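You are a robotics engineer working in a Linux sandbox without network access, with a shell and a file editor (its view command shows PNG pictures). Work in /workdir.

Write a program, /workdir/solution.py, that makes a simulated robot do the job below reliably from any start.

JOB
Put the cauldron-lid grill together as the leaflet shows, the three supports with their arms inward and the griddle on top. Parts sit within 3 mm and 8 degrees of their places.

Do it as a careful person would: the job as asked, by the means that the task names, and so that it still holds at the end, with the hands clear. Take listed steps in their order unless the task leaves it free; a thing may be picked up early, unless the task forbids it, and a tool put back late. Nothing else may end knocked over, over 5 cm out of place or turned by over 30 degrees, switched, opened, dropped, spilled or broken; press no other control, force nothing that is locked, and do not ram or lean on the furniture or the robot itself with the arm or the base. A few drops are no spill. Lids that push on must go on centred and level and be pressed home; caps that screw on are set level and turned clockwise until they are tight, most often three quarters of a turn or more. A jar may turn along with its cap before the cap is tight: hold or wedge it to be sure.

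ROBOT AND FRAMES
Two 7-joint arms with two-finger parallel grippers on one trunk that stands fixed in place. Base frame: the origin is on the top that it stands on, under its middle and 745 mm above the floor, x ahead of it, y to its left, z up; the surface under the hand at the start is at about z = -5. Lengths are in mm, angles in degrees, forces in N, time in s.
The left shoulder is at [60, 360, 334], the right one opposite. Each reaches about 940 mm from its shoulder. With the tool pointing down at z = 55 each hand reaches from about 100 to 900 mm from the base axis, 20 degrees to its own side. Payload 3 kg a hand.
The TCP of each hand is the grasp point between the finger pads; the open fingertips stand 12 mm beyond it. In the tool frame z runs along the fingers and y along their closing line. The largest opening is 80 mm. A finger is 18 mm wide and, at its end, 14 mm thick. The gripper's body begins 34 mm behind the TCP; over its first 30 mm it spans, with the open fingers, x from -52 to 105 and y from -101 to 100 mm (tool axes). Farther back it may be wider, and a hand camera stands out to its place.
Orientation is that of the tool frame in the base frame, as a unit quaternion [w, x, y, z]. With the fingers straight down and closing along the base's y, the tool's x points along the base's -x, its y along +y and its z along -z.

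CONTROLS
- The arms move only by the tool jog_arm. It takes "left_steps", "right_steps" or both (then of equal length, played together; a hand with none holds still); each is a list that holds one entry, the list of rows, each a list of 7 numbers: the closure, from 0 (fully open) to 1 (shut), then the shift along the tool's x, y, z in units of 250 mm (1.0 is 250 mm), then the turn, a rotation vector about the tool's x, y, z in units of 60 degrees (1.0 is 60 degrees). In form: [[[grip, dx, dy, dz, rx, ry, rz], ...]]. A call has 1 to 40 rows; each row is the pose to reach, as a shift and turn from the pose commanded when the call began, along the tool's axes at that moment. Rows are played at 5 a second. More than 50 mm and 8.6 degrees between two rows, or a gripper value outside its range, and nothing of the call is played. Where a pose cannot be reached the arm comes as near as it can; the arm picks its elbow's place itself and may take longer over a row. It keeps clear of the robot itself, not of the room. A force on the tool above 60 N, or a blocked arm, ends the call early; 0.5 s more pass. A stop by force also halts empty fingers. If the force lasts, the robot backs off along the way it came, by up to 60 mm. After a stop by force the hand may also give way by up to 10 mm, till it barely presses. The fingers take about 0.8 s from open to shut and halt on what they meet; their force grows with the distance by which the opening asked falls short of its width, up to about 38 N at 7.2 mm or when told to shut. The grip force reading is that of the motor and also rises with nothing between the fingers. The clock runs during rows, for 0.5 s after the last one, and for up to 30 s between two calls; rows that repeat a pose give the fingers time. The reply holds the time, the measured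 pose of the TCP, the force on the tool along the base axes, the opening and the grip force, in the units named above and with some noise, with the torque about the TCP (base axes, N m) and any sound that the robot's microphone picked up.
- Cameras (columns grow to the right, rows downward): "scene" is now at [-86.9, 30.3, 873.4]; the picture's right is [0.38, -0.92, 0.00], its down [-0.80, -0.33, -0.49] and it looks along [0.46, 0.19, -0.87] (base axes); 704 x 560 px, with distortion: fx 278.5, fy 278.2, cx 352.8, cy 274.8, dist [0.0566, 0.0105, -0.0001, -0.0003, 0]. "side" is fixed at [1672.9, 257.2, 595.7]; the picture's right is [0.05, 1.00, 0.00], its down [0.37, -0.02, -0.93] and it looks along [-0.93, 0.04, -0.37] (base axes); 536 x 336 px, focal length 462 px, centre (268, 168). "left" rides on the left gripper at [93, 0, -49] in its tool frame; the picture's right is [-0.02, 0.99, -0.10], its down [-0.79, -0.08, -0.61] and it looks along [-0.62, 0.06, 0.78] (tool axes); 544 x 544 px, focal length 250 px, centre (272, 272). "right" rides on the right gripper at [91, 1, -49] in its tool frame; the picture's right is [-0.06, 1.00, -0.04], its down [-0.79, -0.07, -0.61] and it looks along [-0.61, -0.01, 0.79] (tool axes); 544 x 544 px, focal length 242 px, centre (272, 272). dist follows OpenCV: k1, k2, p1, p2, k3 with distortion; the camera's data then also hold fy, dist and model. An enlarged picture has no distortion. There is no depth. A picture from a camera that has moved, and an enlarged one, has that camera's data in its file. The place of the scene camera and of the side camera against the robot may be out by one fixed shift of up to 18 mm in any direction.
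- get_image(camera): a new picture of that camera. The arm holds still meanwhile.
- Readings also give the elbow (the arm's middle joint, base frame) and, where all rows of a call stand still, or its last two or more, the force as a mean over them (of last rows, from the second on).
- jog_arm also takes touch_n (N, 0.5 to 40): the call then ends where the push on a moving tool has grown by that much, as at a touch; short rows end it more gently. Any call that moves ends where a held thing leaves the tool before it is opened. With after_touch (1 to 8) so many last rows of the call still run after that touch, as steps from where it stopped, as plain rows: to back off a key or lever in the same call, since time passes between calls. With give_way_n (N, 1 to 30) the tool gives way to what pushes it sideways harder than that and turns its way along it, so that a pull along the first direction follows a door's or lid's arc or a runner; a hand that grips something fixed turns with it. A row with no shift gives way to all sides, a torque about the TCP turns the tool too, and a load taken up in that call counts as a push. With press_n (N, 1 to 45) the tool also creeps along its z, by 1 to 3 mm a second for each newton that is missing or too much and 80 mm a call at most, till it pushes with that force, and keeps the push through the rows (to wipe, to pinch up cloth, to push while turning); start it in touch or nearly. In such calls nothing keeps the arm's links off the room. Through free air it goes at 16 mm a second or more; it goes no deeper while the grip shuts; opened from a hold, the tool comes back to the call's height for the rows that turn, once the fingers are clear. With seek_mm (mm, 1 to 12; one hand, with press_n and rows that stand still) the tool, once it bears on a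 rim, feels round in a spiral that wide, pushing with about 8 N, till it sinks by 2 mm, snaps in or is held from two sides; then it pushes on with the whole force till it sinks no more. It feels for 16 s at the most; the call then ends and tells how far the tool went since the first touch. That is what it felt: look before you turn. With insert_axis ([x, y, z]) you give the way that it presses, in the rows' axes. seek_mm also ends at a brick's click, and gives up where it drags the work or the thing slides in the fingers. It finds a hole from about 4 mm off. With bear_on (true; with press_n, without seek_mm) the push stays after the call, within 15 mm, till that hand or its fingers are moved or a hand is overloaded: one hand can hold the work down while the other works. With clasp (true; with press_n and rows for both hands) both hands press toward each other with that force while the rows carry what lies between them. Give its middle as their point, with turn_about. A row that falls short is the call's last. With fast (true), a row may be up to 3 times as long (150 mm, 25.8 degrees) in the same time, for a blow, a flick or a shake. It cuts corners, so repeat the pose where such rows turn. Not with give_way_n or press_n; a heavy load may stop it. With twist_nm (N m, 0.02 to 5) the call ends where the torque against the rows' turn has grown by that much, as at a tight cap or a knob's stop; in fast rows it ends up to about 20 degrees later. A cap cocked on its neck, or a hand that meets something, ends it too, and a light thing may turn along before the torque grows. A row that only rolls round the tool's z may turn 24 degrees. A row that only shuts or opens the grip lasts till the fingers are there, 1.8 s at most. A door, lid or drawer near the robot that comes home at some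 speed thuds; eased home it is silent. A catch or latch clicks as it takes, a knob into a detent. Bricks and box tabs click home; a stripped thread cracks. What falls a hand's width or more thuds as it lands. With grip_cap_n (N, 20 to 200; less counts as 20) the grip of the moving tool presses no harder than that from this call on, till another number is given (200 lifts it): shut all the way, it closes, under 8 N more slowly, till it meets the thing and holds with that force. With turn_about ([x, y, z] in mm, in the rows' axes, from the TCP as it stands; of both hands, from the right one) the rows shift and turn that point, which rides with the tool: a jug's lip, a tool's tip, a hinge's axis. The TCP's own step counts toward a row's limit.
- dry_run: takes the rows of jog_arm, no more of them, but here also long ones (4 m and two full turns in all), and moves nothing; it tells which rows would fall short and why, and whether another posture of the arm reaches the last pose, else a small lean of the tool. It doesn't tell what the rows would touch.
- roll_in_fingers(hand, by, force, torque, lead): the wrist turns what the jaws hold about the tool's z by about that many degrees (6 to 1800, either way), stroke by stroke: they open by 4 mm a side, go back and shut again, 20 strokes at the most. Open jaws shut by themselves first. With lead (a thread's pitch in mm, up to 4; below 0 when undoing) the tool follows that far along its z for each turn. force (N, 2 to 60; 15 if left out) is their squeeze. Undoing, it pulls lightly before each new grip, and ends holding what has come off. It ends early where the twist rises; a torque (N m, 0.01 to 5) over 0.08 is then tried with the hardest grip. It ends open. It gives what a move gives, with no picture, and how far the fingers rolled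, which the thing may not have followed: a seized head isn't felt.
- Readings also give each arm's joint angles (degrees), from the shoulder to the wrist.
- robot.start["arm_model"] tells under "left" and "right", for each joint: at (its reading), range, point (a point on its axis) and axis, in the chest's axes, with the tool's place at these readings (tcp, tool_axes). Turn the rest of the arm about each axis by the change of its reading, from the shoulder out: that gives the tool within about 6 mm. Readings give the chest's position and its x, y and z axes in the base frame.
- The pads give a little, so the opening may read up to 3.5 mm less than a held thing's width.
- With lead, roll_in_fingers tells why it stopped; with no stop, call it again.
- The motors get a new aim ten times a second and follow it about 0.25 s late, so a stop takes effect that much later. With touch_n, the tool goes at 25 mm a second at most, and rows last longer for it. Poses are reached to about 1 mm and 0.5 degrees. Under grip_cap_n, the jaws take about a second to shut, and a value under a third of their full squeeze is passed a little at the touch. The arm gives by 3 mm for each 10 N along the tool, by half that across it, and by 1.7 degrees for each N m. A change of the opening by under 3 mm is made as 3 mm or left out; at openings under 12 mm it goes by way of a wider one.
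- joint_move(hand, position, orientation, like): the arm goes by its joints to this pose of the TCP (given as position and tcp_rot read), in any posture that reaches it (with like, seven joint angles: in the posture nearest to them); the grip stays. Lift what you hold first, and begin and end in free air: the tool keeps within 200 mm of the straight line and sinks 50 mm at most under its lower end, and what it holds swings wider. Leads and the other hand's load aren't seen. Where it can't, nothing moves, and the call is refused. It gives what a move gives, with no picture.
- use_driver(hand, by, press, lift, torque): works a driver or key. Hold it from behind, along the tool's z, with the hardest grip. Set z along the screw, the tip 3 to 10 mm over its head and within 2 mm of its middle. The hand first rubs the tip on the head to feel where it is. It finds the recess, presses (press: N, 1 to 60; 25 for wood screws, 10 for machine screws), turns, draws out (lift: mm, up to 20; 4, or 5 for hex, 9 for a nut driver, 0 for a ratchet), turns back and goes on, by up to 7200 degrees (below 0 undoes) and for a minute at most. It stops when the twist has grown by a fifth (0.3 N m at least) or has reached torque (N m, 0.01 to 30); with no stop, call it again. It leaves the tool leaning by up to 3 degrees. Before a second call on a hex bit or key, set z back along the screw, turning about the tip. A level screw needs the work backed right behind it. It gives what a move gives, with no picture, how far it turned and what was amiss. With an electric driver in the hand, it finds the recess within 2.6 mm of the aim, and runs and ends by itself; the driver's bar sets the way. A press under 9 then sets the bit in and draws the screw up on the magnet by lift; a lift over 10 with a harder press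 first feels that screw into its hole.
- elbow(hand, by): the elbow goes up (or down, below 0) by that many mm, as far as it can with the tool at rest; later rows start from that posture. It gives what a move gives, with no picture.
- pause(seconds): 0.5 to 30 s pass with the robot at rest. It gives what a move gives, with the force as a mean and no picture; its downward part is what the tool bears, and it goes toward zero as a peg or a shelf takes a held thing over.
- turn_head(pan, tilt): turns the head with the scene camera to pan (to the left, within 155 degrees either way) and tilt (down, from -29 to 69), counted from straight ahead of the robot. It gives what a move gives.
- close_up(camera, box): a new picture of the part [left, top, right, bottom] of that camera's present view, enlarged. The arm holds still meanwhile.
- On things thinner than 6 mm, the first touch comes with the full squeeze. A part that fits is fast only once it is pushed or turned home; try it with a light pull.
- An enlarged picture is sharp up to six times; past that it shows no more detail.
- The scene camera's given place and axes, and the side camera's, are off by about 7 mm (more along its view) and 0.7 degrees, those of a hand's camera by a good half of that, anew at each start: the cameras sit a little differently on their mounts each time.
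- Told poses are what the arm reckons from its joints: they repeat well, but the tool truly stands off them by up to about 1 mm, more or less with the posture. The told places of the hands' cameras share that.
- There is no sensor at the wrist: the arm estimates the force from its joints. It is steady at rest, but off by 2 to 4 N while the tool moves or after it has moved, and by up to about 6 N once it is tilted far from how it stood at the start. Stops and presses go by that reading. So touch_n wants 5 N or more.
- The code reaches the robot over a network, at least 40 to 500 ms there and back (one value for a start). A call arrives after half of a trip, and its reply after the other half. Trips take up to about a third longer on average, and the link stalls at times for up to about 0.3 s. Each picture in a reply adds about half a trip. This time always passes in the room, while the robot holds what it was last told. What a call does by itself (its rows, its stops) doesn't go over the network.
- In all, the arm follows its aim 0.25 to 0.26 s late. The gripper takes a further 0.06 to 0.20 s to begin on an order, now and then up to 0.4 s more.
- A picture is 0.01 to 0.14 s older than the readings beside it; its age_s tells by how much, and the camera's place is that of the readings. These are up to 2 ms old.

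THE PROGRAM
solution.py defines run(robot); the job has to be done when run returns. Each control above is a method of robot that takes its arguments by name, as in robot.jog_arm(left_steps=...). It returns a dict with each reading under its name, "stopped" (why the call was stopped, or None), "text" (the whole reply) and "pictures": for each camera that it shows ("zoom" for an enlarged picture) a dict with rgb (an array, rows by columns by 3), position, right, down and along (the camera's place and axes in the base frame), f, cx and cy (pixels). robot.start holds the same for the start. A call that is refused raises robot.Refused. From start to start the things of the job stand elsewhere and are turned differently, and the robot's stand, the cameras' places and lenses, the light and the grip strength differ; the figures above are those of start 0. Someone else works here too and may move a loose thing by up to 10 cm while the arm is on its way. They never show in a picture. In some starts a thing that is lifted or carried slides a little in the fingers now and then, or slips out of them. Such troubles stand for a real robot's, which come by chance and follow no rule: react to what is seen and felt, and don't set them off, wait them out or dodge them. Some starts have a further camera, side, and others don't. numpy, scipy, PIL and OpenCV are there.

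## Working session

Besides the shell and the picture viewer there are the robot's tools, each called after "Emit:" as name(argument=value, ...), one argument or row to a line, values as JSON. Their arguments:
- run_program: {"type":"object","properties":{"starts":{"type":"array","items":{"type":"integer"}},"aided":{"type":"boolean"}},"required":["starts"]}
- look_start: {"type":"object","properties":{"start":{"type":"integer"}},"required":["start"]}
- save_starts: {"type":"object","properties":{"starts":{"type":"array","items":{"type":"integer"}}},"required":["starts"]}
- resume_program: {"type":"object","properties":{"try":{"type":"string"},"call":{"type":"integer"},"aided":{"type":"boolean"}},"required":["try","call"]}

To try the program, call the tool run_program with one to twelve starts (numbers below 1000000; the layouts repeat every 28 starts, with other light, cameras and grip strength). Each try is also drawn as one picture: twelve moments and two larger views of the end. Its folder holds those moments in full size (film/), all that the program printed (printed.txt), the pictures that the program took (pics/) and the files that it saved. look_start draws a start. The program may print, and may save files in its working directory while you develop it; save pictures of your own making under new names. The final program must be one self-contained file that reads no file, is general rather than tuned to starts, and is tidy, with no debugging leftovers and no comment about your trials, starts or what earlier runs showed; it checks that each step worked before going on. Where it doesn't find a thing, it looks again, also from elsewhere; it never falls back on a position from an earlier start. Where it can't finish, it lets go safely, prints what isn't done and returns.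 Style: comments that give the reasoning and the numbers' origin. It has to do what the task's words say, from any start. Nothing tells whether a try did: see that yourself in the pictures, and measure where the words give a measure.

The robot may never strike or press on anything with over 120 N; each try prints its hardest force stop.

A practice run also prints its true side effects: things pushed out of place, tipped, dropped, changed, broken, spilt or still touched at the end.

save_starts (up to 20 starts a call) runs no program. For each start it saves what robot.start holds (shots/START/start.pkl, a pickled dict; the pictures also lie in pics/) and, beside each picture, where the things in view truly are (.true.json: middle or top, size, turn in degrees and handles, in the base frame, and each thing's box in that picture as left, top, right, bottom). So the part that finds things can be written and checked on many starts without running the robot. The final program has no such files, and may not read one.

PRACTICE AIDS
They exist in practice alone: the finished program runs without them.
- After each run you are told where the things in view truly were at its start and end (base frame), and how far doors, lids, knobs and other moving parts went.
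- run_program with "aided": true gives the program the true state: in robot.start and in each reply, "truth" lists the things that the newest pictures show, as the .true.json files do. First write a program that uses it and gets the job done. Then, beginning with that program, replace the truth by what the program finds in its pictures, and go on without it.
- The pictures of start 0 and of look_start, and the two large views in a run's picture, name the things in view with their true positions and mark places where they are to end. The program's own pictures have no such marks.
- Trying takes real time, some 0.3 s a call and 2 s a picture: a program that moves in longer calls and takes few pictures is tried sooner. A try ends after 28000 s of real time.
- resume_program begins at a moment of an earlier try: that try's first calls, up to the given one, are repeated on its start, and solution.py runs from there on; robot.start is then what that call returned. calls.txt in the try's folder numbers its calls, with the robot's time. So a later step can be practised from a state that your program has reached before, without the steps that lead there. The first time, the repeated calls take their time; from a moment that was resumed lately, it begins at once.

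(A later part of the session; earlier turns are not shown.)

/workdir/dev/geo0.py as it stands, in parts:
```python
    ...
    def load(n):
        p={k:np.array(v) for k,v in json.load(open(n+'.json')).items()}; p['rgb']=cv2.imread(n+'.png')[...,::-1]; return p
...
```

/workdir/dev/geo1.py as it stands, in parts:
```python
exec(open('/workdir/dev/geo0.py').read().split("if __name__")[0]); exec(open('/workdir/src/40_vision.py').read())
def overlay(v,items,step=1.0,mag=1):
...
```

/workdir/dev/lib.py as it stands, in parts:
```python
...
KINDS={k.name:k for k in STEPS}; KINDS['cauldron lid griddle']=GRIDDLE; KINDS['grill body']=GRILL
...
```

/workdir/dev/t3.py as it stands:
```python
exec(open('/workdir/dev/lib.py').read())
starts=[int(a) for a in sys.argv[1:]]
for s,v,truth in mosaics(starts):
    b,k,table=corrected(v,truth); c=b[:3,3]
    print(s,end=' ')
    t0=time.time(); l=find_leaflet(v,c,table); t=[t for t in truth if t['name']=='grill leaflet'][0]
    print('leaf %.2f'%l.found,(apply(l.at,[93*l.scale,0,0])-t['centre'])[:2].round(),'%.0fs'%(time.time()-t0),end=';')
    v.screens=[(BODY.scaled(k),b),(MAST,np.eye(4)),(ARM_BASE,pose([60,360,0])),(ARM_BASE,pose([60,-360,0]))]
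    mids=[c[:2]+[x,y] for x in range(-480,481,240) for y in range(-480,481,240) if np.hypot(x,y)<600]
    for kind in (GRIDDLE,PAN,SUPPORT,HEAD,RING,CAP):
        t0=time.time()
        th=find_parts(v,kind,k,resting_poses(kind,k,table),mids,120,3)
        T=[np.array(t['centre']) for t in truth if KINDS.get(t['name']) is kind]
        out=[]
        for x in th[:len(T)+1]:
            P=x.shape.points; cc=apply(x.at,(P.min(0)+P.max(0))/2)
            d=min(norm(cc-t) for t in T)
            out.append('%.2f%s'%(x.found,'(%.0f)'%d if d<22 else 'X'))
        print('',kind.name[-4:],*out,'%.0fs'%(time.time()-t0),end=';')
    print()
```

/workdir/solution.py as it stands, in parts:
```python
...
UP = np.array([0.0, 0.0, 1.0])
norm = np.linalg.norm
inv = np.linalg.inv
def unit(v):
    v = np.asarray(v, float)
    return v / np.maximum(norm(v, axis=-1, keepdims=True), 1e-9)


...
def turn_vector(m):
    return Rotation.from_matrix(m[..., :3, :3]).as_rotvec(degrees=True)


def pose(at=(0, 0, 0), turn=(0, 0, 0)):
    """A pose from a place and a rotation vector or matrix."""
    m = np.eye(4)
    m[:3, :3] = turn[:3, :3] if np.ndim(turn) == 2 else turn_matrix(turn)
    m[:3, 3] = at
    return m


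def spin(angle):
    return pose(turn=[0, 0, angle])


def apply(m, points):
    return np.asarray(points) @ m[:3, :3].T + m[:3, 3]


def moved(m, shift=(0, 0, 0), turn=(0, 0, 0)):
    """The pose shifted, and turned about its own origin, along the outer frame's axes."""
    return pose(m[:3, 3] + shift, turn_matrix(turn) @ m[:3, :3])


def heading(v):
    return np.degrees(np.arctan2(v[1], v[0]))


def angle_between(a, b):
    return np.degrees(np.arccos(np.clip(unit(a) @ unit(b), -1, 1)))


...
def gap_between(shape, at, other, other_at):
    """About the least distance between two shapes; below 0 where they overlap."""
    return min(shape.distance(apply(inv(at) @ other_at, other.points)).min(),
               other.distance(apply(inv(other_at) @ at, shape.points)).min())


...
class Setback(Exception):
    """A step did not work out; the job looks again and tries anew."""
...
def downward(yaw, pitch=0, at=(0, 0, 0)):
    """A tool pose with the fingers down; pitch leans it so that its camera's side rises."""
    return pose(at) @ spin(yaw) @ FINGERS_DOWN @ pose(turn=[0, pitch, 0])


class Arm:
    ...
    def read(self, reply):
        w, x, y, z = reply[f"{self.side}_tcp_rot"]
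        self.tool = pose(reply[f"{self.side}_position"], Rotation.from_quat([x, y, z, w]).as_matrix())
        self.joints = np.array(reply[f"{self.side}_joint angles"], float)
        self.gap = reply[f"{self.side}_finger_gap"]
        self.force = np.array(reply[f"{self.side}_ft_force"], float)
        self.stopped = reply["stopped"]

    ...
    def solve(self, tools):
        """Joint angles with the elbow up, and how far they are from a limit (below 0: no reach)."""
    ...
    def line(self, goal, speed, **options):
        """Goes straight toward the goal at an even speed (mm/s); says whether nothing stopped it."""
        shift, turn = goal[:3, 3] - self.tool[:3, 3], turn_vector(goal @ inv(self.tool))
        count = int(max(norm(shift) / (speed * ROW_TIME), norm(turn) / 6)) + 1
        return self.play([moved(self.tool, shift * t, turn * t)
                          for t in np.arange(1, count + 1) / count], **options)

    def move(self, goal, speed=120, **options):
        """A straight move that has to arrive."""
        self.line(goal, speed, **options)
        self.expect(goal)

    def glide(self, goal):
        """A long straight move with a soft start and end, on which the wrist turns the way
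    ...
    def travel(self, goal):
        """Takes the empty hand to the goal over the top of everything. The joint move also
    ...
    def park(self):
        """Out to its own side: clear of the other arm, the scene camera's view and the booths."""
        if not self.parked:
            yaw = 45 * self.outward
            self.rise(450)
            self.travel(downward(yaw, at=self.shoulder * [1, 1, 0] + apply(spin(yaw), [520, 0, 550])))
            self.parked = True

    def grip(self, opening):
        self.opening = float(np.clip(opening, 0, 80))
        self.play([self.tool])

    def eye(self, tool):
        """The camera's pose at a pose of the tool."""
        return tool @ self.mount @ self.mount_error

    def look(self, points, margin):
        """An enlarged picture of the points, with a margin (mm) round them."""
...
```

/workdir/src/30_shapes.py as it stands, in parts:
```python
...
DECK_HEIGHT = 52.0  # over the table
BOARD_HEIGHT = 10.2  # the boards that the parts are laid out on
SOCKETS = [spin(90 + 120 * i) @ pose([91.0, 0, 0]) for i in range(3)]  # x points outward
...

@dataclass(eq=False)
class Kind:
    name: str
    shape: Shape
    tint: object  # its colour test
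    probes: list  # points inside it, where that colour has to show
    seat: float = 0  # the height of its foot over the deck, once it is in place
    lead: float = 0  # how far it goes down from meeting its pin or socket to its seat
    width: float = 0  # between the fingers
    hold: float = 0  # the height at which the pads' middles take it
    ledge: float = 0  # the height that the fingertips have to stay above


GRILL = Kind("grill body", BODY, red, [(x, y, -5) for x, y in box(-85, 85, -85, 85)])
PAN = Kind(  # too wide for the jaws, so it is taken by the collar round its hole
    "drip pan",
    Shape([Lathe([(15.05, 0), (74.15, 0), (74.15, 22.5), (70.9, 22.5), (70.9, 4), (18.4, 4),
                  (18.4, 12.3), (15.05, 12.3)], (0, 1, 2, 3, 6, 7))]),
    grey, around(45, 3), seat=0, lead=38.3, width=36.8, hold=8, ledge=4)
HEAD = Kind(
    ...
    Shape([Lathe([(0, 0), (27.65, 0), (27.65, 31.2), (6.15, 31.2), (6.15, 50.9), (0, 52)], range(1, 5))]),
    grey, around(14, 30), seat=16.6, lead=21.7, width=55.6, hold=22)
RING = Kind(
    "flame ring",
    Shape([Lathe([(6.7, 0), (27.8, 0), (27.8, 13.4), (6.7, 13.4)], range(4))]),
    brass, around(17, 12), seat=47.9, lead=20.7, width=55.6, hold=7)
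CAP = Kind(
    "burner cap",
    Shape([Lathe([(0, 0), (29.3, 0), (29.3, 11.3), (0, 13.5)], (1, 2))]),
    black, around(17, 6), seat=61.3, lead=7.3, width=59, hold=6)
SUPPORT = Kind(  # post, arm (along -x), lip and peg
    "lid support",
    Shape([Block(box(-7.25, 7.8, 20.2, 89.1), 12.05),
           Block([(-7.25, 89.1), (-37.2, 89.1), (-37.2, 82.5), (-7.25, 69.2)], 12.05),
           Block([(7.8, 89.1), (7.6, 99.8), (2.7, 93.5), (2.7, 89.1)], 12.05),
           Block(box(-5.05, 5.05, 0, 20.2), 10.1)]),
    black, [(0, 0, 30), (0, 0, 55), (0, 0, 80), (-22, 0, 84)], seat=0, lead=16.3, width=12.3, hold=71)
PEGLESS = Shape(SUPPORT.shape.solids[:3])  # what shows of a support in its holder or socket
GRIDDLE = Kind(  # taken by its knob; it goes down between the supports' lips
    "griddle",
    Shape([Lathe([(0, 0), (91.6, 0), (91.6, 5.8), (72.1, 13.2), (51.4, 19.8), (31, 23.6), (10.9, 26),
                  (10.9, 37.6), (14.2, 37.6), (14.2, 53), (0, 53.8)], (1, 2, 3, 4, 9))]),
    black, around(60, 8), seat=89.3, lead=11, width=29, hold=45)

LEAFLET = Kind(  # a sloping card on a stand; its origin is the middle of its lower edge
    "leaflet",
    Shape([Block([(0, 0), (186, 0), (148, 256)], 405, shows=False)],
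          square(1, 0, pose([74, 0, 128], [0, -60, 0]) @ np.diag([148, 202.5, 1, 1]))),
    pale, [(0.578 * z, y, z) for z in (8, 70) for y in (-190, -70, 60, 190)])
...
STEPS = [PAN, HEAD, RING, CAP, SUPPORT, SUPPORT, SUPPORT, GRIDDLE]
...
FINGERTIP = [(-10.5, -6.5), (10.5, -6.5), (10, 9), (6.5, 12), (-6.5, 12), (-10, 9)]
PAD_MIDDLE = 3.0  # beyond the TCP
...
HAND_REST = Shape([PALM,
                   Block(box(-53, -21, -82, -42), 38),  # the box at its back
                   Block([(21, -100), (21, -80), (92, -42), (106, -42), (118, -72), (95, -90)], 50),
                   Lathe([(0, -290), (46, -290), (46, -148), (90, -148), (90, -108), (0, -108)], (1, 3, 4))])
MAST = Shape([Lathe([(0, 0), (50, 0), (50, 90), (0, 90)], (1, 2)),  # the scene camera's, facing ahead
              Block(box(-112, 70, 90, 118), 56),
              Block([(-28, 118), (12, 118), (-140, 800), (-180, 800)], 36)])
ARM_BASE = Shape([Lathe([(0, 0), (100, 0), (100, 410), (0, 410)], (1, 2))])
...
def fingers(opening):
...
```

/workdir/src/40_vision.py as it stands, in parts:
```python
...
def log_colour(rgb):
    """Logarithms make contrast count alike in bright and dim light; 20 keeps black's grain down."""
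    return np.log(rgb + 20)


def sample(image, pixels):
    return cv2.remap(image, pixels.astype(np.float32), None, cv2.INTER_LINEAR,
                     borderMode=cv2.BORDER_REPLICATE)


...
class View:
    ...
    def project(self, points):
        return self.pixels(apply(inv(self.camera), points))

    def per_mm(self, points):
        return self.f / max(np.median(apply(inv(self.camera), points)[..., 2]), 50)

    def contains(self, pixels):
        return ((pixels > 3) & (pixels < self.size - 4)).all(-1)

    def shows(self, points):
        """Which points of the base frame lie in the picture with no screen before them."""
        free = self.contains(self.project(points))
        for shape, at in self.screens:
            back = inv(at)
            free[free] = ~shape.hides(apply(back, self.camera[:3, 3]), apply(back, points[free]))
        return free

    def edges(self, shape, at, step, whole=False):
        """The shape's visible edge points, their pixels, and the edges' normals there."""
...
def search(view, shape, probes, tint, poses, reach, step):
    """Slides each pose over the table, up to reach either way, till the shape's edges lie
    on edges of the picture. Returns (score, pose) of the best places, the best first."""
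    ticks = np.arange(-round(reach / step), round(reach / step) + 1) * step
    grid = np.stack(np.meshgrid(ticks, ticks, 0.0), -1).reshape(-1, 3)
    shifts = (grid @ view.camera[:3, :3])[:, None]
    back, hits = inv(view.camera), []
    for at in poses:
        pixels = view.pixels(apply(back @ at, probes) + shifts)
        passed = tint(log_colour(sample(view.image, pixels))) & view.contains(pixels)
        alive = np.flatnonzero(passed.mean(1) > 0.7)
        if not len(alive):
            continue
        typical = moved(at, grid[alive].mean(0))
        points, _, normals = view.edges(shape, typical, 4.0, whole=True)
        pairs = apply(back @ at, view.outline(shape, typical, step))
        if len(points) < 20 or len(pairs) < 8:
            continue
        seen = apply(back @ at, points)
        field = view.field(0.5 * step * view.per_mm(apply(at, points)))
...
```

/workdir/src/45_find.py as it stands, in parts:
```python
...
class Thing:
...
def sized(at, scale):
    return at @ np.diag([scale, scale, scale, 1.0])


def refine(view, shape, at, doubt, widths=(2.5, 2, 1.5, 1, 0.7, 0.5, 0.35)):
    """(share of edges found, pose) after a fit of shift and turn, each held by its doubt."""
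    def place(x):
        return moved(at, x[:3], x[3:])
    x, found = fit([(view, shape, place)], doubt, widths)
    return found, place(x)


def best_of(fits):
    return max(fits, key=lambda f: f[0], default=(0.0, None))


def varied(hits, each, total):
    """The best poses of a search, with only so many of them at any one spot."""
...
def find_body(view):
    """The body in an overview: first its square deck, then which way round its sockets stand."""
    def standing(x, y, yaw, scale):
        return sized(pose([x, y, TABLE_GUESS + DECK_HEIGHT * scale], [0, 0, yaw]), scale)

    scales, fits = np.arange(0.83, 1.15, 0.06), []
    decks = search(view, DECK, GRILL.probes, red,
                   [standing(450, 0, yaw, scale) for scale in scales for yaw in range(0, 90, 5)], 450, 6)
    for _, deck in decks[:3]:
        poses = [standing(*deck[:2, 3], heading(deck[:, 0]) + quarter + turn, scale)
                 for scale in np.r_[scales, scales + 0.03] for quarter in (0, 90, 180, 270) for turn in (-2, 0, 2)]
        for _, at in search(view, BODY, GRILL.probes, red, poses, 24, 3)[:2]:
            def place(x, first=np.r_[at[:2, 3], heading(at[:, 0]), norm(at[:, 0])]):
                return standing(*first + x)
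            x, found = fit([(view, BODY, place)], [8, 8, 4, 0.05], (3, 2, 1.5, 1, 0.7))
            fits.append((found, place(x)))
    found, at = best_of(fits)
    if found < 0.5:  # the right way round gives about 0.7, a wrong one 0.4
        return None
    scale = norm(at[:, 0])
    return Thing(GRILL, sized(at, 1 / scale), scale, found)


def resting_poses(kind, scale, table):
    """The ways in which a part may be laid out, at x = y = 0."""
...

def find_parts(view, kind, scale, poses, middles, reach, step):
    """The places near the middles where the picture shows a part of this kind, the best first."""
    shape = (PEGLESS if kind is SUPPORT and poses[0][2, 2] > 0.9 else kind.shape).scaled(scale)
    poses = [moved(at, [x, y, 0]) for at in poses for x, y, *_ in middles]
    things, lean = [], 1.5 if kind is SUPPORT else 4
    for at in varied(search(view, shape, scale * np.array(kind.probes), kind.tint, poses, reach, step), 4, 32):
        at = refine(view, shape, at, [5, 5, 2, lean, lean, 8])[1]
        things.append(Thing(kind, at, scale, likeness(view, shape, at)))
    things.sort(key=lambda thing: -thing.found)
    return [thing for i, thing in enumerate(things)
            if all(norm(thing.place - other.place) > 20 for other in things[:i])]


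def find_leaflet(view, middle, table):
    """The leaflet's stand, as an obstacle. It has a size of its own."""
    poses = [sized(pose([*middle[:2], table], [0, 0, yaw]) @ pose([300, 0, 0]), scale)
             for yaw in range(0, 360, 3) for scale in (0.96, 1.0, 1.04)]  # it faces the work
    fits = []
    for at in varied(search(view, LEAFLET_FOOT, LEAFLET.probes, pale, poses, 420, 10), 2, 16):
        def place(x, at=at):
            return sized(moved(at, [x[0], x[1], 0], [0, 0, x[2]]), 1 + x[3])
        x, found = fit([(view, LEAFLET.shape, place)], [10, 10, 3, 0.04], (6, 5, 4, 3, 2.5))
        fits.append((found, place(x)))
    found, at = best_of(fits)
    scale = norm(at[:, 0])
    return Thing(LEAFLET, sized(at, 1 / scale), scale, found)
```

```bash
cd /workdir
cat > src/55_calib.py <<'E'
def calibrate(arm, body):
    """Finds how the hand's camera truly sits, and the body's true place and size, from
    pictures of the body at several distances and turns of the wrist. Returns the body."""
    bearing, sightings = heading(body.place - arm.shoulder), []
    for turn, pitch, distance in ((0, 0, 390), (0, 0, 210), (90, 20, 300), (90, 0, 200), (180, 0, 210)):
        # The body lies 25 degrees off the fingers' line, where they don't hide it.
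        aim = arm.mount[:3, 3] + apply(pose(turn=[0, -25, 0]), UP * distance)
        tool = downward(bearing - arm.outward * turn, pitch, body.place) @ pose(-aim)
        if arm.solve([tool])[1][0] < 3:
            continue
        (arm.glide if sightings else arm.travel)(tool)
        view = arm.look(body.points, 40)
        found, at = find_again(view, body, 60)
        if found < 0.45:
            raise Setback(f"the {arm.side} hand's camera doesn't find the grill's body")
        at = refine(view, body.shape, at, [5, 5, 10, 1, 1, 1], (1, 0.7, 0.5, 0.35, 0.35))[1]
        points, pixels, _ = view.edges(body.shape, at, 6.0)
        sightings.append((view, arm.tool @ arm.mount, points, pixels))
        body = Thing(GRILL, pose(at[:3, 3], [0, 0, heading(at[:, 0])]), body.scale)

    def misses(x):
        at, error = sized(moved(body.at, x[:3], x[3:6]), 1 + x[6] / 100), pose(x[7:10], x[10:])
        return np.concatenate([(view.pixels(apply(inv(told @ error) @ at, points)) - pixels).ravel()
                               / view.per_mm(body.place) for view, told, points, pixels in sightings])

    # The weak pull toward zero only matters if some of the poses were out of reach.
    x = least_squares(lambda x: np.r_[misses(x), 0.02 * x[7:]], np.zeros(13)).x
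    if len(sightings) < 3 or misses(x).std() > 0.5:  # they agree to 0.1 mm while the body stays put
        raise Setback("the pictures of the grill's body don't agree")
    arm.mount_error = pose(x[7:10], x[10:])
    return Thing(GRILL, moved(body.at, x[:3], x[3:6]), body.scale * (1 + x[6] / 100))


E
cat >> src/45_find.py <<'E'
def find_again(view, body, reach):
    """(share of edges found, pose) of the body, sought near where it was."""
    poses = [moved(body.at, UP * rise, UP * turn) for rise in (-24, -12, 0, 12, 24) for turn in range(-30, 31, 3)]
    hits = search(view, body.shape, body.scale * np.array(GRILL.probes), None, poses, reach, 4)
    return best_of(refine(view, body.shape, at, [5, 5, 10, 0.5, 0.5, 3], (4, 3, 2, 1.5, 1, 0.7, 0.5))
                   for at in varied(hits, 3, 6))


E
python3 - <<'E'
p='/workdir/src/40_vision.py'; s=open(p).read()
s=s.replace("""        passed = tint(log_colour(sample(view.image, pixels))) & view.contains(pixels)
        alive = np.flatnonzero(passed.mean(1) > 0.7)
""","""        alive = np.arange(len(grid))
        if tint:
            alive = alive[(tint(log_colour(sample(view.image, pixels))) & view.contains(pixels)).mean(1) > 0.7]
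""")
open(p,'w').write(s)
p='/workdir/src/30_shapes.py'; s=open(p).read()
s=s.replace('''@dataclass(eq=False)
class Kind:''','''@dataclass(eq=False)
class Hold:
    """A way to take a part."""
    width: float  # between the fingers
    point: tuple  # where the pads' middles go
    ledge: float = 0  # the height that the fingertips have to stay above
    spins: tuple = tuple(range(0, 360, 15))  # the tool's turns about the part's axis
    cost: float = 0  # for the planner, in degrees of the tool's lean


@dataclass(eq=False)
class Kind:''')
s=s.replace('''    width: float = 0  # between the fingers
    hold: float = 0  # the height at which the pads' middles take it
    ledge: float = 0  # the height that the fingertips have to stay above


GRILL''','''    holds: tuple = ()


GRILL''')
s=s.replace("width=36.8, hold=8, ledge=4)","holds=(Hold(36.8, (0, 0, 8), ledge=4),))")
s=s.replace("width=55.6, hold=22)","holds=(Hold(55.6, (0, 0, 22)),))")
s=s.replace("width=55.6, hold=7)","holds=(Hold(55.6, (0, 0, 7)),))")
s=s.replace("width=59, hold=6)","holds=(Hold(59, (0, 0, 6)),))")
s=s.replace("seat=0, lead=16.3, width=12.3, hold=71)","""seat=0, lead=16.3,
    holds=(Hold(12.3, (0, 0, 74), spins=(0, 180)),  # by its cheeks
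           Hold(45, (-14.7, 0, 85), spins=(90, 270), cost=25)))  # from its back to its arm's tip""")
s=s.replace("width=29, hold=45)","holds=(Hold(29, (0, 0, 45)),))")
open(p,'w').write(s)
E
cat > src/60_plan.py <<'E'
# ------------------------------------------------------------------ planning a grasp

PITCHES = (0, 10, -10, 20, -20, 28, -28, 35, 42)


@dataclass
class Plan:
    arm: Arm
    grasp: np.ndarray  # the tool in the part's frame
    width: float
    seat: np.ndarray  # the part's place in the body's frame
    cost: float

    @property
    def opening(self):
        return min(round(self.width) + 18, 80)


def grasps(thing):
    """(hold, tool pose in the part's frame) for all ways to take it."""
    for hold, pitch in itertools.product(thing.kind.holds, PITCHES):
        tool = downward(0, pitch) @ pose([0, 0, -PAD_MIDDLE])
        tips = apply(tool, [(x, 0, z) for x, z in FINGERTIP])[:, 2].min()
        point = thing.scale * np.array(hold.point)
        point[2] = max(point[2], thing.scale * hold.ledge + 1.0 - tips)
        for turn in hold.spins:
            yield hold, pose(point) @ spin(turn) @ tool


def strain(margin):
    """The cost of coming this near (degrees) to a joint's limit."""
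    return np.where(margin < 2, np.inf, 0.3 * np.maximum(22 - margin, 0) ** 2)


def room(shape, at, obstacles):
    """The least distance from the shape to any of the obstacles, each (shape, pose); 30 at most."""
    points = apply(at, shape.points)
    low, high, least = points.min(0) - 30, points.max(0) + 30, 30.0
    for other, other_at in obstacles:
        points = apply(other_at, other.points)
        if (points.max(0) > low).all() and (points.min(0) < high).all():
            least = min(least, gap_between(shape, at, other, other_at))
    return least


def crowding(tool, opening, obstacles, table):
    """The cost of how near the hand comes to other things on its way down to this pose."""
    jaws = fingers(opening)
    least = min(room(shape, moved(tool, UP * rise), obstacles) - spare
                for rise in (0, 25, 60) for shape, spare in ((jaws, 0), (HAND_REST, 3)))
    least = min(least, apply(tool, HAND_REST.points)[:, 2].min() - table - 2 * BOARD_HEIGHT)
    if least < 1 or apply(tool, jaws.points)[:, 2].min() < table:
        return np.inf
    return 0.3 * max(15 - least, 0) ** 2


def plan_grasp(thing, arms, body, seats, obstacles, table, failures):
    """The easiest grasp with which a hand can both take the part and set it in one of the seats."""
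    holds, tools = zip(*grasps(thing))
    tools, options = np.array(tools), []
    picks, puts = thing.at @ tools, body.at @ np.array(seats)[:, None] @ tools
    lean = np.degrees(np.arccos(np.clip(-picks[:, 2, 2], -1, 1)) + np.arccos(np.clip(-tools[:, 2, 2], -1, 1))
                      + abs(np.arcsin(picks[:, 2, 1]))) / 2
    costs = lean + [hold.cost for hold in holds]
    for failed in failures:  # another line for the fingers may do better
        near = norm(picks[:, :3, 3] - failed[:3, 3], axis=1) < 20
        costs += 40 * near * (picks[:, :3, 1] @ failed[:3, 1]) ** 4
    for arm in arms:
        joints, margin = arm.solve(picks)
        margin = np.minimum(margin, arm.solve(pose(UP * 150) @ picks)[1])
        put_joints, put_margin = arm.solve(puts.reshape(-1, 4, 4))
        put_margin = np.minimum(put_margin, arm.solve(pose(UP * 130) @ puts.reshape(-1, 4, 4))[1])
        for i in np.flatnonzero(np.isfinite(strain(margin))):
            # A round part may go in at any turn: that of any grasp with the same lean.
            alike = [i] if thing.kind is SUPPORT else np.flatnonzero(norm(tools[:, 2] - tools[i, 2], axis=1) < 1e-6)
            for s, j in itertools.product(range(len(seats)), alike):
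                n = s * len(tools) + j
                roll = abs(put_joints[n, 6] - joints[i, 6]) + abs(joints[i, 6] - arm.joints[6])
                cost = costs[i] + strain(margin[i]) + strain(put_margin[n]) + 0.03 * roll
                options.append((cost, arm, i, s, j))

    @functools.cache
    def crowded(i, s, opening):
        if gap_between(HAND_REST, tools[i], thing.shape, np.eye(4)) < 2:
            return np.inf
        return crowding(picks[i] if s is None else puts[s, i], opening, obstacles, table)

    best = None
    for cost, arm, i, s, j in sorted(options, key=lambda option: option[0]):
        if cost >= (best.cost if best else np.inf):
            break
        plan = Plan(arm, tools[i], thing.scale * holds[i].width, seats[s] @ tools[j] @ inv(tools[i]), cost)
        plan.cost += crowded(i, None, plan.opening) + crowded(j, s, plan.opening)
        if plan.cost < (best.cost if best else np.inf):
            best = plan
    if best is None:
        raise Setback(f"neither hand can take the {thing.kind.name} as it lies")
    return best


E
cat > src/70_job.py <<'E'
# ------------------------------------------------------------------ the job

TOUCH = 7  # N; the force reading is off by up to 4 N in motion
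LEAST_LIKENESS = 0.5
# Where to try next (tool x and y, mm) after landing on a rim. The fits leave 0.5 mm a side,
# and the camera is surer across its view (y) than along it (x).
TRIALS = [(0, 0), (0, 0), (0.6, 0), (-0.6, 0), (0, 0.5), (0, -0.5), (1.2, 0), (-1.2, 0),
          (0.7, 0.7), (-0.7, -0.7), (0.7, -0.7), (-0.7, 0.7), (1.9, 0), (-1.9, 0)]


class Job:
    def __init__(self, robot):
        self.robot = robot
        self.arms = [Arm(robot, side) for side in ("left", "right")]
        self.fixtures = [(MAST, np.eye(4))] + [(ARM_BASE, pose(arm.shoulder * [1, 1, 0])) for arm in self.arms]
        self.body = self.leaflet = None
        self.loose, self.placed = [], []
        self.failures = []  # tool poses of grasps that went wrong

    @property
    def table(self):
        return self.body.place[2] - DECK_HEIGHT * self.body.scale

    def obstacles(self, but=None):
        things = [self.body, self.leaflet, *self.loose, *self.placed]
        return self.fixtures + [(thing.shape, thing.at) for thing in things if thing and thing is not but]

    def to_do(self):
        return STEPS[len(self.placed):]

    def clear_view(self, but=None):
        for arm in self.arms:
            if arm is not but:
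                arm.park()

    # Looking.

    def get_bearings(self):
        """Finds the body and calibrates both hands' cameras on it."""
        self.clear_view()
        body = find_body(overview(self.robot))
        if body is None:
            raise Setback("the grill's body is not in sight")
        for arm in self.arms:
            self.clear_view(but=arm)
            body = calibrate(arm, body)
        self.body = body

    def survey(self):
        """Finds all parts that are still to go on."""
        self.clear_view()
        view, body = overview(self.robot), self.body
        seen = refine(view, body.shape, find_again(view, body, 40)[1], [15, 15, 15, 0.7, 0.7, 2])[1]
        view.camera = body.at @ inv(seen) @ view.camera
        view.screens = self.fixtures + [(thing.shape, thing.at) for thing in (body, *self.placed)]
        self.leaflet = self.leaflet or find_leaflet(view, body.place, self.table)
        middles = [body.place + [x, y, 0] for x, y in itertools.product(range(-480, 481, 240), repeat=2)
                   if np.hypot(x, y) < 600]
        wanted, self.loose = self.to_do(), []
        seen = [thing for kind in set(wanted) for thing in
                find_parts(view, kind, body.scale, resting_poses(kind, body.scale, self.table), middles, 120)]
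        for thing in sorted(seen, key=lambda thing: -thing.found):
            if (thing.kind in wanted and thing.found > LEAST_LIKENESS
                    and not any(same_spot(view, thing, other) for other in self.loose)):
                wanted.remove(thing.kind)
                self.loose.append(thing)

    def view_of(self, arm, points, margin, but=None):
        view = arm.look(points, margin)
        view.screens += self.obstacles(but)
        return view

    def sight(self, arm, thing, reaches):
        """Finds a loose part with the hand's camera: first where it was, then farther round."""
        for reach in reaches:
            view = self.view_of(arm, thing.points, reach, but=thing)
            poses = resting_poses(thing.kind, thing.scale, self.table) + [moved(thing.at, -thing.place * [1, 1, 0])]
            for seen in find_parts(view, thing.kind, thing.scale, poses, [thing.place], reach):
                others = [other for other in self.loose + self.placed if other is not thing]
                if seen.found > LEAST_LIKENESS and not any(same_spot(view, seen, other) for other in others):
                    thing.at = seen.at
                    return
        self.loose.remove(thing)
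        raise Setback(f"the {thing.kind.name} is no longer where it was")

    def move_body(self, at):
        for thing in self.placed:
            thing.at = at @ inv(self.body.at) @ thing.at
        self.body.at = at

    def sight_body(self, arm):
        body = self.body
        view = self.view_of(arm, body.points, 10, but=body)
        found, at = refine(view, body.shape, body.at, [3, 3, 1, 0.1, 0.1, 1])
        if found < 0.45:
            found, at = find_again(arm.look(body.points, 110), body, 120)
        if found < 0.45:
            raise Setback("the grill's body is no longer where it was")
        self.move_body(at)

    def sight_held(self, arm, thing, held):
        """The part's pose in the tool frame. The pads fix it across them; along them it may slide and pivot."""
        tool = arm.tool
        view = arm.look(apply(tool @ held, thing.shape.points), 6)

        def place(x):
            return arm.tool @ pose(x[:3], x[3:]) @ held
        x, found = fit([(view, thing.shape, place)], [3, 0.5, 3, 0.5, 5, 0.5], (3, 2.5, 2, 1.5, 1, 0.7, 0.5, 0.35, 0.25))
        return inv(arm.tool) @ place(x)

    # Handling.

    def seats(self, kind):
        """The free places for this kind of part, in the body's frame."""
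        scale = self.body.scale
        if kind is not SUPPORT:
            return [pose(UP * kind.seat * scale)]
        seats = [pose(scale * socket[:3, 3], socket) for socket in SOCKETS]
        return [seat for seat in seats
                if all(norm(thing.place - (self.body.at @ seat)[:3, 3]) > 20 for thing in self.placed)]

    def plan(self, thing, arms):
        return plan_grasp(thing, arms, self.body, self.seats(thing.kind), self.obstacles(but=thing),
                          self.table, self.failures)

    def carry_height(self, thing):
        """How far the part's foot has to be up to pass over everything else."""
        return 15 + max(other.points[:, 2].max() for other in (self.body, *self.loose, *self.placed)
                        if other is not thing)

    def check_grip(self, arm, thing, plan):
        if not plan.width - 6 < arm.gap < plan.width + 3:
            raise Setback(f"the {thing.kind.name} is not in the fingers")

    def pick(self, thing):
        plan = self.plan(thing, self.arms)
        arm = plan.arm
        self.clear_view(but=arm)
        arm.opening = 80
        arm.travel(moved(thing.at @ plan.grasp, UP * 150))
        self.sight(arm, thing, (30, 130))
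        plan = self.plan(thing, [arm])
        arm.opening = plan.opening
        arm.glide(moved(thing.at @ plan.grasp, UP * 150))
        way = thing.at[:3, 2] if thing.kind is SUPPORT else UP
        arm.move(moved(thing.at @ plan.grasp, way * 60))
        self.sight(arm, thing, (9,))
        tool = self.nearest_grasp(thing, plan, arm.tool)
        self.failures.append(tool)
        arm.move(moved(tool, way * 45))
        arm.move(tool, 25, touch_n=TOUCH)
        arm.grip(0)
        self.check_grip(arm, thing, plan)
        self.failures.pop()
        arm.move(moved(arm.tool, way * 25), 30)
        arm.move(moved(arm.tool, UP * (self.carry_height(thing) - thing.place[2] - 25)), 100)
        self.check_grip(arm, thing, plan)
        return plan

    def nearest_grasp(self, thing, plan, tool):
        """A round part's turn about its axis is free: take the one that suits the tool."""
        if thing.kind is not SUPPORT:
            thing.at = thing.at @ spin(heading((inv(thing.at) @ tool @ inv(plan.grasp))[:, 0]))
        return thing.at @ plan.grasp

    def lookout(self, arm, thing, held):
        """A tool pose near the present one from which the camera sees the body past the held part."""
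        body, aside = self.body, -unit(arm.tool[:3, 0] * [1, 1, 0])
        marks = apply(body.at, body.shape.points)
        tools = [moved(arm.tool, aside * shift + UP * rise) for rise in (0, 50) for shift in range(0, 201, 25)]
        worth = np.where(arm.solve(tools)[1] > 5, 0.0, -np.inf)
        for i, tool in enumerate(tools):
            arm.wide.camera, arm.wide.screens = arm.eye(tool), [(thing.shape, tool @ held)]
            worth[i] += min(arm.wide.shows(marks).mean(), 0.5) - norm((tool - arm.tool)[:3, 3]) / 2000
            if min(room(shape, at, self.obstacles(but=thing))
                   for shape, at in ((HAND_REST, tool), (thing.shape, tool @ held))) < 8:
                worth[i] -= 1
        return tools[np.argmax(worth)]

    def aim(self, arm, thing, seat):
        """The seat's pose, from a close picture of the pin or socket that leads to it."""
        guide = self.placed[1] if thing.kind in (RING, CAP) else self.body
        target = self.body.at @ seat
        if thing.kind in (PAN, GRIDDLE):  # they hide their seats, but have wide chamfers to find them by
            return target
        view = self.view_of(arm, apply(target, [UP * thing.kind.lead / 2]), 20 if thing.kind is SUPPORT else 40, but=guide)
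        found, at = refine(view, guide.shape, guide.at, [1, 1, 0.1, 0.02, 0.02, 0.02], (1, 0.7, 0.5, 0.35, 0.25))
        if found < 0.3:
            raise Setback(f"the seat of the {thing.kind.name} is not where it was")
        if guide is self.body:
            return at @ seat
        return pose([*at[:2, 3], target[2, 3]], target)

    def place(self, thing, plan):
        arm, held, lead = plan.arm, inv(plan.grasp), thing.kind.lead * thing.scale
        target = self.body.at @ plan.seat

        def over(height, offset=(0, 0)):
            across = unit(arm.tool[:3, 1] * [1, 1, 0])
            return moved(target, UP * height + offset[0] * np.cross(UP, across) + offset[1] * across) @ inv(held)

        def go(move, tool):
            move(tool)
            thing.at = arm.tool @ held
            self.check_grip(arm, thing, plan)

        high = max(self.carry_height(thing) - target[2, 3], lead + 15)
        go(arm.glide, over(high))
        go(arm.move, self.lookout(arm, thing, held))
        self.sight_body(arm)
        target = self.body.at @ plan.seat
        go(arm.move, over(high))
        for offset in TRIALS:
            go(arm.move, over(lead + (20 if thing.kind in (SUPPORT, PAN, GRIDDLE) else 50)))
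            held = self.sight_held(arm, thing, held)
            thing.at = arm.tool @ held
            target = self.aim(arm, thing, plan.seat)
            if thing.kind is not SUPPORT:
                target = target @ spin(heading((inv(target) @ thing.at)[:, 0]))
            for height in (8, 4, 2):
                arm.move(over(lead + height, offset), 40)
            arm.line(over(lead - 4, offset), 8, touch_n=TOUCH) and arm.line(over(-0.5, offset), 12, touch_n=TOUCH)
            self.check_grip(arm, thing, plan)
            if (arm.tool @ held - target)[2, 3] < 2:
                break
        else:
            raise Setback(f"the {thing.kind.name} doesn't go into its seat")
        arm.grip(plan.opening)
        thing.at = target
        arm.move(moved(arm.tool, UP * 45), 60)
        arm.opening = 80
        arm.move(moved(arm.tool, UP * 75))
        self.verify(arm, thing, target)

    def verify(self, arm, thing, target):
        view = self.view_of(arm, thing.points, 15, but=thing)
        found, thing.at = refine(view, thing.shape, target, [3, 3, 3, 3, 3, 3])
        miss = inv(target) @ thing.at
        if found < 0.3 or norm(miss[:3, 3]) > 2.5 or angle_between(miss[:3, 2], UP) > 6:
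            raise Setback(f"the {thing.kind.name} doesn't sit right")
        self.loose.remove(thing)
        self.placed.append(thing)

    def step(self):
        if self.body is None:
            return self.get_bearings()
        kind = self.to_do()[0]
        if not any(thing.kind is kind for thing in self.loose):
            self.survey()
        things = [thing for thing in self.loose if thing.kind is kind]
        if not things:
            raise Setback(f"the {kind.name} is not in sight")
        thing = min(things, key=lambda thing: norm(thing.place - self.body.place))
        self.place(thing, self.pick(thing))


def run(robot):
    job = Job(robot)
    try:
        while job.to_do():
            job.step()
    except (Setback, robot.Refused) as setback:
        print(setback)
    job.clear_view()
E
python3 - <<'E'
p='/workdir/src/45_find.py'; s=open(p).read()
s=s.replace("def find_parts(view, kind, scale, poses, middles, reach, step):","def find_parts(view, kind, scale, poses, middles, reach):")
s=s.replace("""    things, lean = [], 1.5 if kind is SUPPORT else 4
""","""    things, lean = [], 1.5 if kind is SUPPORT else 4
    step = 5 if kind in (PAN, GRIDDLE) else 3
""")
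s=s.replace("""    scale = norm(at[:, 0])
    return Thing(LEAFLET,""","""    if found < 0.58:
        return None
    scale = norm(at[:, 0])
    return Thing(LEAFLET,""")
s=s.replace('''def find_leaflet(''','''def same_spot(view, thing, other):
    """Whether two sightings are of one and the same thing in the picture."""
    middles = np.array([thing.points.mean(0), other.points.mean(0)])
    a, b = view.project(middles)
    return norm(a - b) < 22 * view.per_mm(middles)


def find_leaflet(''')
open(p,'w').write(s)
E
cat > dev/hooks.py <<'E'


# ======== dev hooks
import time as _time, pickle as _pickle, traceback as _tb, sys as _sys
np.set_printoptions(precision=2, suppress=True, linewidth=200)
_T0=_time.time(); _N=[0]; _JOB=[None]
def _log(*a): print('[%4.0f]'%(_time.time()-_T0),*a)
def _pp(m): return '%s %s'%(m[:3,3].round(2),turn_vector(m).round(2))
def _save(view,items,label):
    im=view.rgb[:,:,::-1].copy()
    for shape,at in items:
        for p in view.edges(shape,at,2.0)[1]: cv2.circle(im,(int(round(p[0]*8)),int(round(p[1]*8))),6,(0,255,0),-1,cv2.LINE_AA,3)
    _N[0]+=1
    cv2.putText(im,'%d %s'%(_N[0],label),(5,22),0,.7,(255,255,0),2)
    cv2.imwrite('v%03d.jpg'%_N[0],im)
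    sol=lambda sh:next((n for n,k in globals().items() if isinstance(k,Kind) and k.shape.solids is sh.solids or isinstance(k,Shape) and k.solids is sh.solids),'HAND')
    _pickle.dump(dict(png=cv2.imencode('.png',view.rgb)[1],cam=(view.camera,view.f,view.centre),label=label,items=[(sol(s),s.scale,a) for s,a in items],screens=[(sol(s),s.scale,a) for s,a in view.screens],gap=getattr(view,'gap',0)),open('v%03d.pkl'%_N[0],'wb'))
    return _N[0]
_fit=fit
def fit(sights,doubt,widths):
    x,found=_fit(sights,doubt,widths)
    f=_sys._getframe(1); name=f.f_code.co_name
    if name=='refine': name=f.f_back.f_code.co_name
    if not name.startswith(('find_','<')):
        n=[_save(v,[(s,p(x))],'%s %.2f'%(name,found)) for v,s,p in sights]
        _log('  fit',name,n,'found %.2f'%found,x)
    return x,found
_find_parts=find_parts
def find_parts(view,kind,*a,**k):
    r=_find_parts(view,kind,*a,**k)
    n=_save(view,[(t.shape,t.at) for t in r[:1]],kind.name+' %.2f'%(r[0].found if r else 0)) if view.size[0]<1000 else '-'
    _log('  find',kind.name,n,*['%.2f %s tilt %.0f;'%(t.found,t.place.round(1),angle_between(t.at[:3,2],UP)) for t in r[:4 if kind is SUPPORT else 2]])
    return r
def _wrap(cls,name,before=None,after=None):
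    old=getattr(cls,name)
    def new(self,*a,**k):
        if before: before(self,*a,**k)
        r=old(self,*a,**k)
        if after: after(r,self,*a,**k)
        return r
    setattr(cls,name,new)
def _played(r,arm,tools,**o):
    e=arm.tool[:3,3]-tools[-1][:3,3]
    _log('    %s n%d ->%s err %s rot %.1f gap %.1f F %s'%(arm.side[0],len(tools),tools[-1][:3,3].round(1),e.round(1),norm(turn_vector(inv(tools[-1])@arm.tool)),arm.gap,arm.force.round(0)),o or '',(arm.stopped or '')[:110])
_wrap(Arm,'play',after=_played)
_wrap(Arm,'look',after=lambda r,arm,*a,**k:setattr(r,'gap',arm.gap))
_wrap(Arm,'travel',after=lambda r,arm,*a:_log('   travel',arm.side,arm.joints.round()))
_wrap(Job,'plan',after=lambda r,j,t,*a,**k:_log(' plan',t.kind.name,r.arm.side,'cost %.1f width %.1f pitch %.0f yaw %.0f'%(r.cost,r.width,np.degrees(np.arcsin(r.grasp[2,0])),heading(-(t.at@r.grasp)[:,0])),'seat',_pp(r.seat)))
_wrap(Job,'step',before=lambda j:_log('STEP',j.to_do()[0].name))
_overview=overview
_OV=[None]
def overview(robot):
    _OV[0]=_overview(robot); return _OV[0]
_wrap(Job,'survey',after=lambda r,j,*a:_log('survey',_save(_OV[0],[(t.shape,t.at) for t in [j.body,j.leaflet,*j.loose] if t],'survey'),[(t.kind.name,round(float(t.found),2)) for t in j.loose],'leaflet',bool(j.leaflet)))
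_calibrate=calibrate
def calibrate(arm,body):
    b=_calibrate(arm,body); _log('calibrated',arm.side,_pp(arm.mount_error),'body',_pp(b.at),'%.4f'%b.scale); return b
_si=Setback.__init__
def _sinit(self,*a):
    _si(self,*a); _log('SETBACK',*a)
Setback.__init__=_sinit
_run=run
def run(robot):
    try: _run(robot)
    except Exception: _tb.print_exc(file=_sys.stdout)
    _log('END')
    print('\n'*3000)
E
cat > dev/build.sh <<'E'
#!/bin/bash
cd /workdir; cat src/*.py > solution.py
[ "$1" = dev ] && cat dev/hooks.py >> solution.py
python3 -c "exec(open('/workdir/solution.py').read())"
E
chmod +x dev/build.sh; dev/build.sh dev
cat > dev/t6.py <<'E'
exec(open('/workdir/dev/lib.py').read())
class R: pass
def scene(s):
    r=R(); r.start=pickle.load(open('/workdir/shots/%d/start.pkl'%s,'rb')); r.start.setdefault('stopped',None)
    import json
    T={}
    for f in glob.glob('/workdir/shots/%d/**/*.true.json'%s,recursive=True):
        d=json.load(open(f)); d=d['things'] if isinstance(d,dict) else d
        for t in d: T[t['name'],tuple(t['centre'])]=t
    j=Job(r); T=list(T.values())
    t=[t for t in T if t['name']=='grill body'][0]
    k=t['size'][1]/214.4; table=t['foot_top_z'][0]
    c=apply(pose(t['centre'],[0,0,t['yaw']]),[0,4.2,0]); j.body=Thing(GRILL,pose([c[0],c[1],table+52*k],[0,0,t['yaw']]),k)
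    for t in T:
        kind=KINDS.get(t['name'])
        if t['name']=='grill leaflet': j.leaflet=Thing(LEAFLET,pose([*t['centre'][:2],table],[0,0,t['yaw']+90])@pose([-t['size'][1]/2,0,0]),t['size'][0]/405)
        if not kind or kind is GRILL: continue
        if kind is SUPPORT: at=pose(t['centre'],[0,0,t['yaw']])@pose(turn=[0,-2.8,0])@pose([14.7*k,0,-50*k])
        else: at=pose([*t['centre'][:2],table+10.2*k])
        j.loose.append(Thing(kind,at,k))
    return j
if __name__=='__main__':
  for s in [int(a) for a in sys.argv[1:]]:
    j=scene(s); t0=time.time(); print(s,end=': ')
    for kind in STEPS:
        ts=[t for t in j.loose if t.kind is kind]
        if not ts: print('?',end=' '); continue
        t=min(ts,key=lambda t:norm(t.place-j.body.place))
        try: p=j.plan(t,j.arms)
        except Setback as e: print('FAIL',kind.name,end=' '); continue
        print('%s %s c%.0f p%.0f%s;'%(kind.name[-4:],p.arm.side[0],p.cost,np.degrees(np.arcsin(p.grasp[2,0])),' X' if kind is SUPPORT and p.width>20 else ''),end=' ')
        j.loose.remove(t); t.at=j.body.at@p.seat; j.placed.append(t)
    print('%.0fs'%(time.time()-t0))
E
python3 dev/t6.py 0 1 2 22 25
```

```text
0:  pan r c25 p-0; head l c4 p-0; ring l c15 p-0;  cap l c10 p-0; port r c43 p20; port r c27 p-0; port r c13 p10; ddle l c3 p-0; 5s
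1:  pan l c30 p-0; head l c0 p-0; ring l c10 p-0;  cap l c10 p-0; port r c38 p20; port r c66 p28; port r c95 p-10 X; ddle l c0 p-0; 6s
2:  pan l c26 p-0; head r c1 p-0; ring l c34 p20;  cap l c6 p-0; port r c37 p-0; port r c32 p10; port r c8 p-0; ddle l c0 p-0; 4s
22:  pan l c24 p-0; head r c0 p-0; ring r c9 p-0;  cap r c17 p10; port l c26 p-0; port l c61 p-10; port l c99 p20 X; ddle l c0 p-0; 4s
25:  pan r c27 p-0; head r c15 p10; ring r c27 p10;  cap l c27 p20; port r c74 p-20; port r c56 p-10; port r c7 p-0; ddle l c21 p20; 6s
```

```bash
cd /workdir && sed -i 's/return 0.3 \* max(15 - least, 0) \*\* 2/return 0.6 * max(9 - least, 0) ** 2 + 0.2 * (30 - least)/' src/60_plan.py && dev/build.sh dev
```

```text
(no output)
```

Emit:
run_program(
  starts=[0],
  aided=true,
)

```text
start 0: the program ran to its end; ended at 306 s after 170 calls; force stops 0; side effects: none; picture: runs/013_start0/film.png
truly, at the start (base frame, mm): grill body middle [425.0, 184.0, 40.0], turned 26.0 degrees; drip pan middle [240.0, 50.0, 17.0], turned -163.0 degrees; burner head middle [590.0, 319.0, 31.0], turned -103.0 degrees; flame ring middle [688.0, 266.0, 12.0], turned 143.0 degrees; burner cap middle [777.0, 342.0, 11.0], turned 14.0 degrees; lid support middle [87.0, 114.0, 55.0], turned 128.0 degrees; lid support middle [132.0, 150.0, 55.0], turned 128.0 degrees; lid support middle [176.0, 185.0, 55.0], turned 128.0 degrees; cauldron lid griddle middle [593.0, 474.0, 32.0], turned 85.0 degrees; grill leaflet middle [395.0, 565.0, 121.0], turned 34.0 degrees; burner parts board middle [619.0, 360.0, 0.0], turned 34.0 degrees
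truly, at the end (base frame, mm): grill body middle [425.0, 184.0, 40.0], turned 26.0 degrees; drip pan middle [424.0, 188.0, 58.0], turned -167.0 degrees; burner head middle [424.0, 188.0, 89.0], turned -124.0 degrees; flame ring middle [425.0, 188.0, 101.0], turned 126.0 degrees; burner cap middle [425.0, 187.0, 115.0], turned -17.0 degrees; lid support middle [87.0, 114.0, 55.0], turned 128.0 degrees; lid support middle [132.0, 150.0, 55.0], turned 128.0 degrees; lid support middle [176.0, 185.0, 55.0], turned 128.0 degrees; cauldron lid griddle middle [593.0, 474.0, 32.0], turned 85.0 degrees
```

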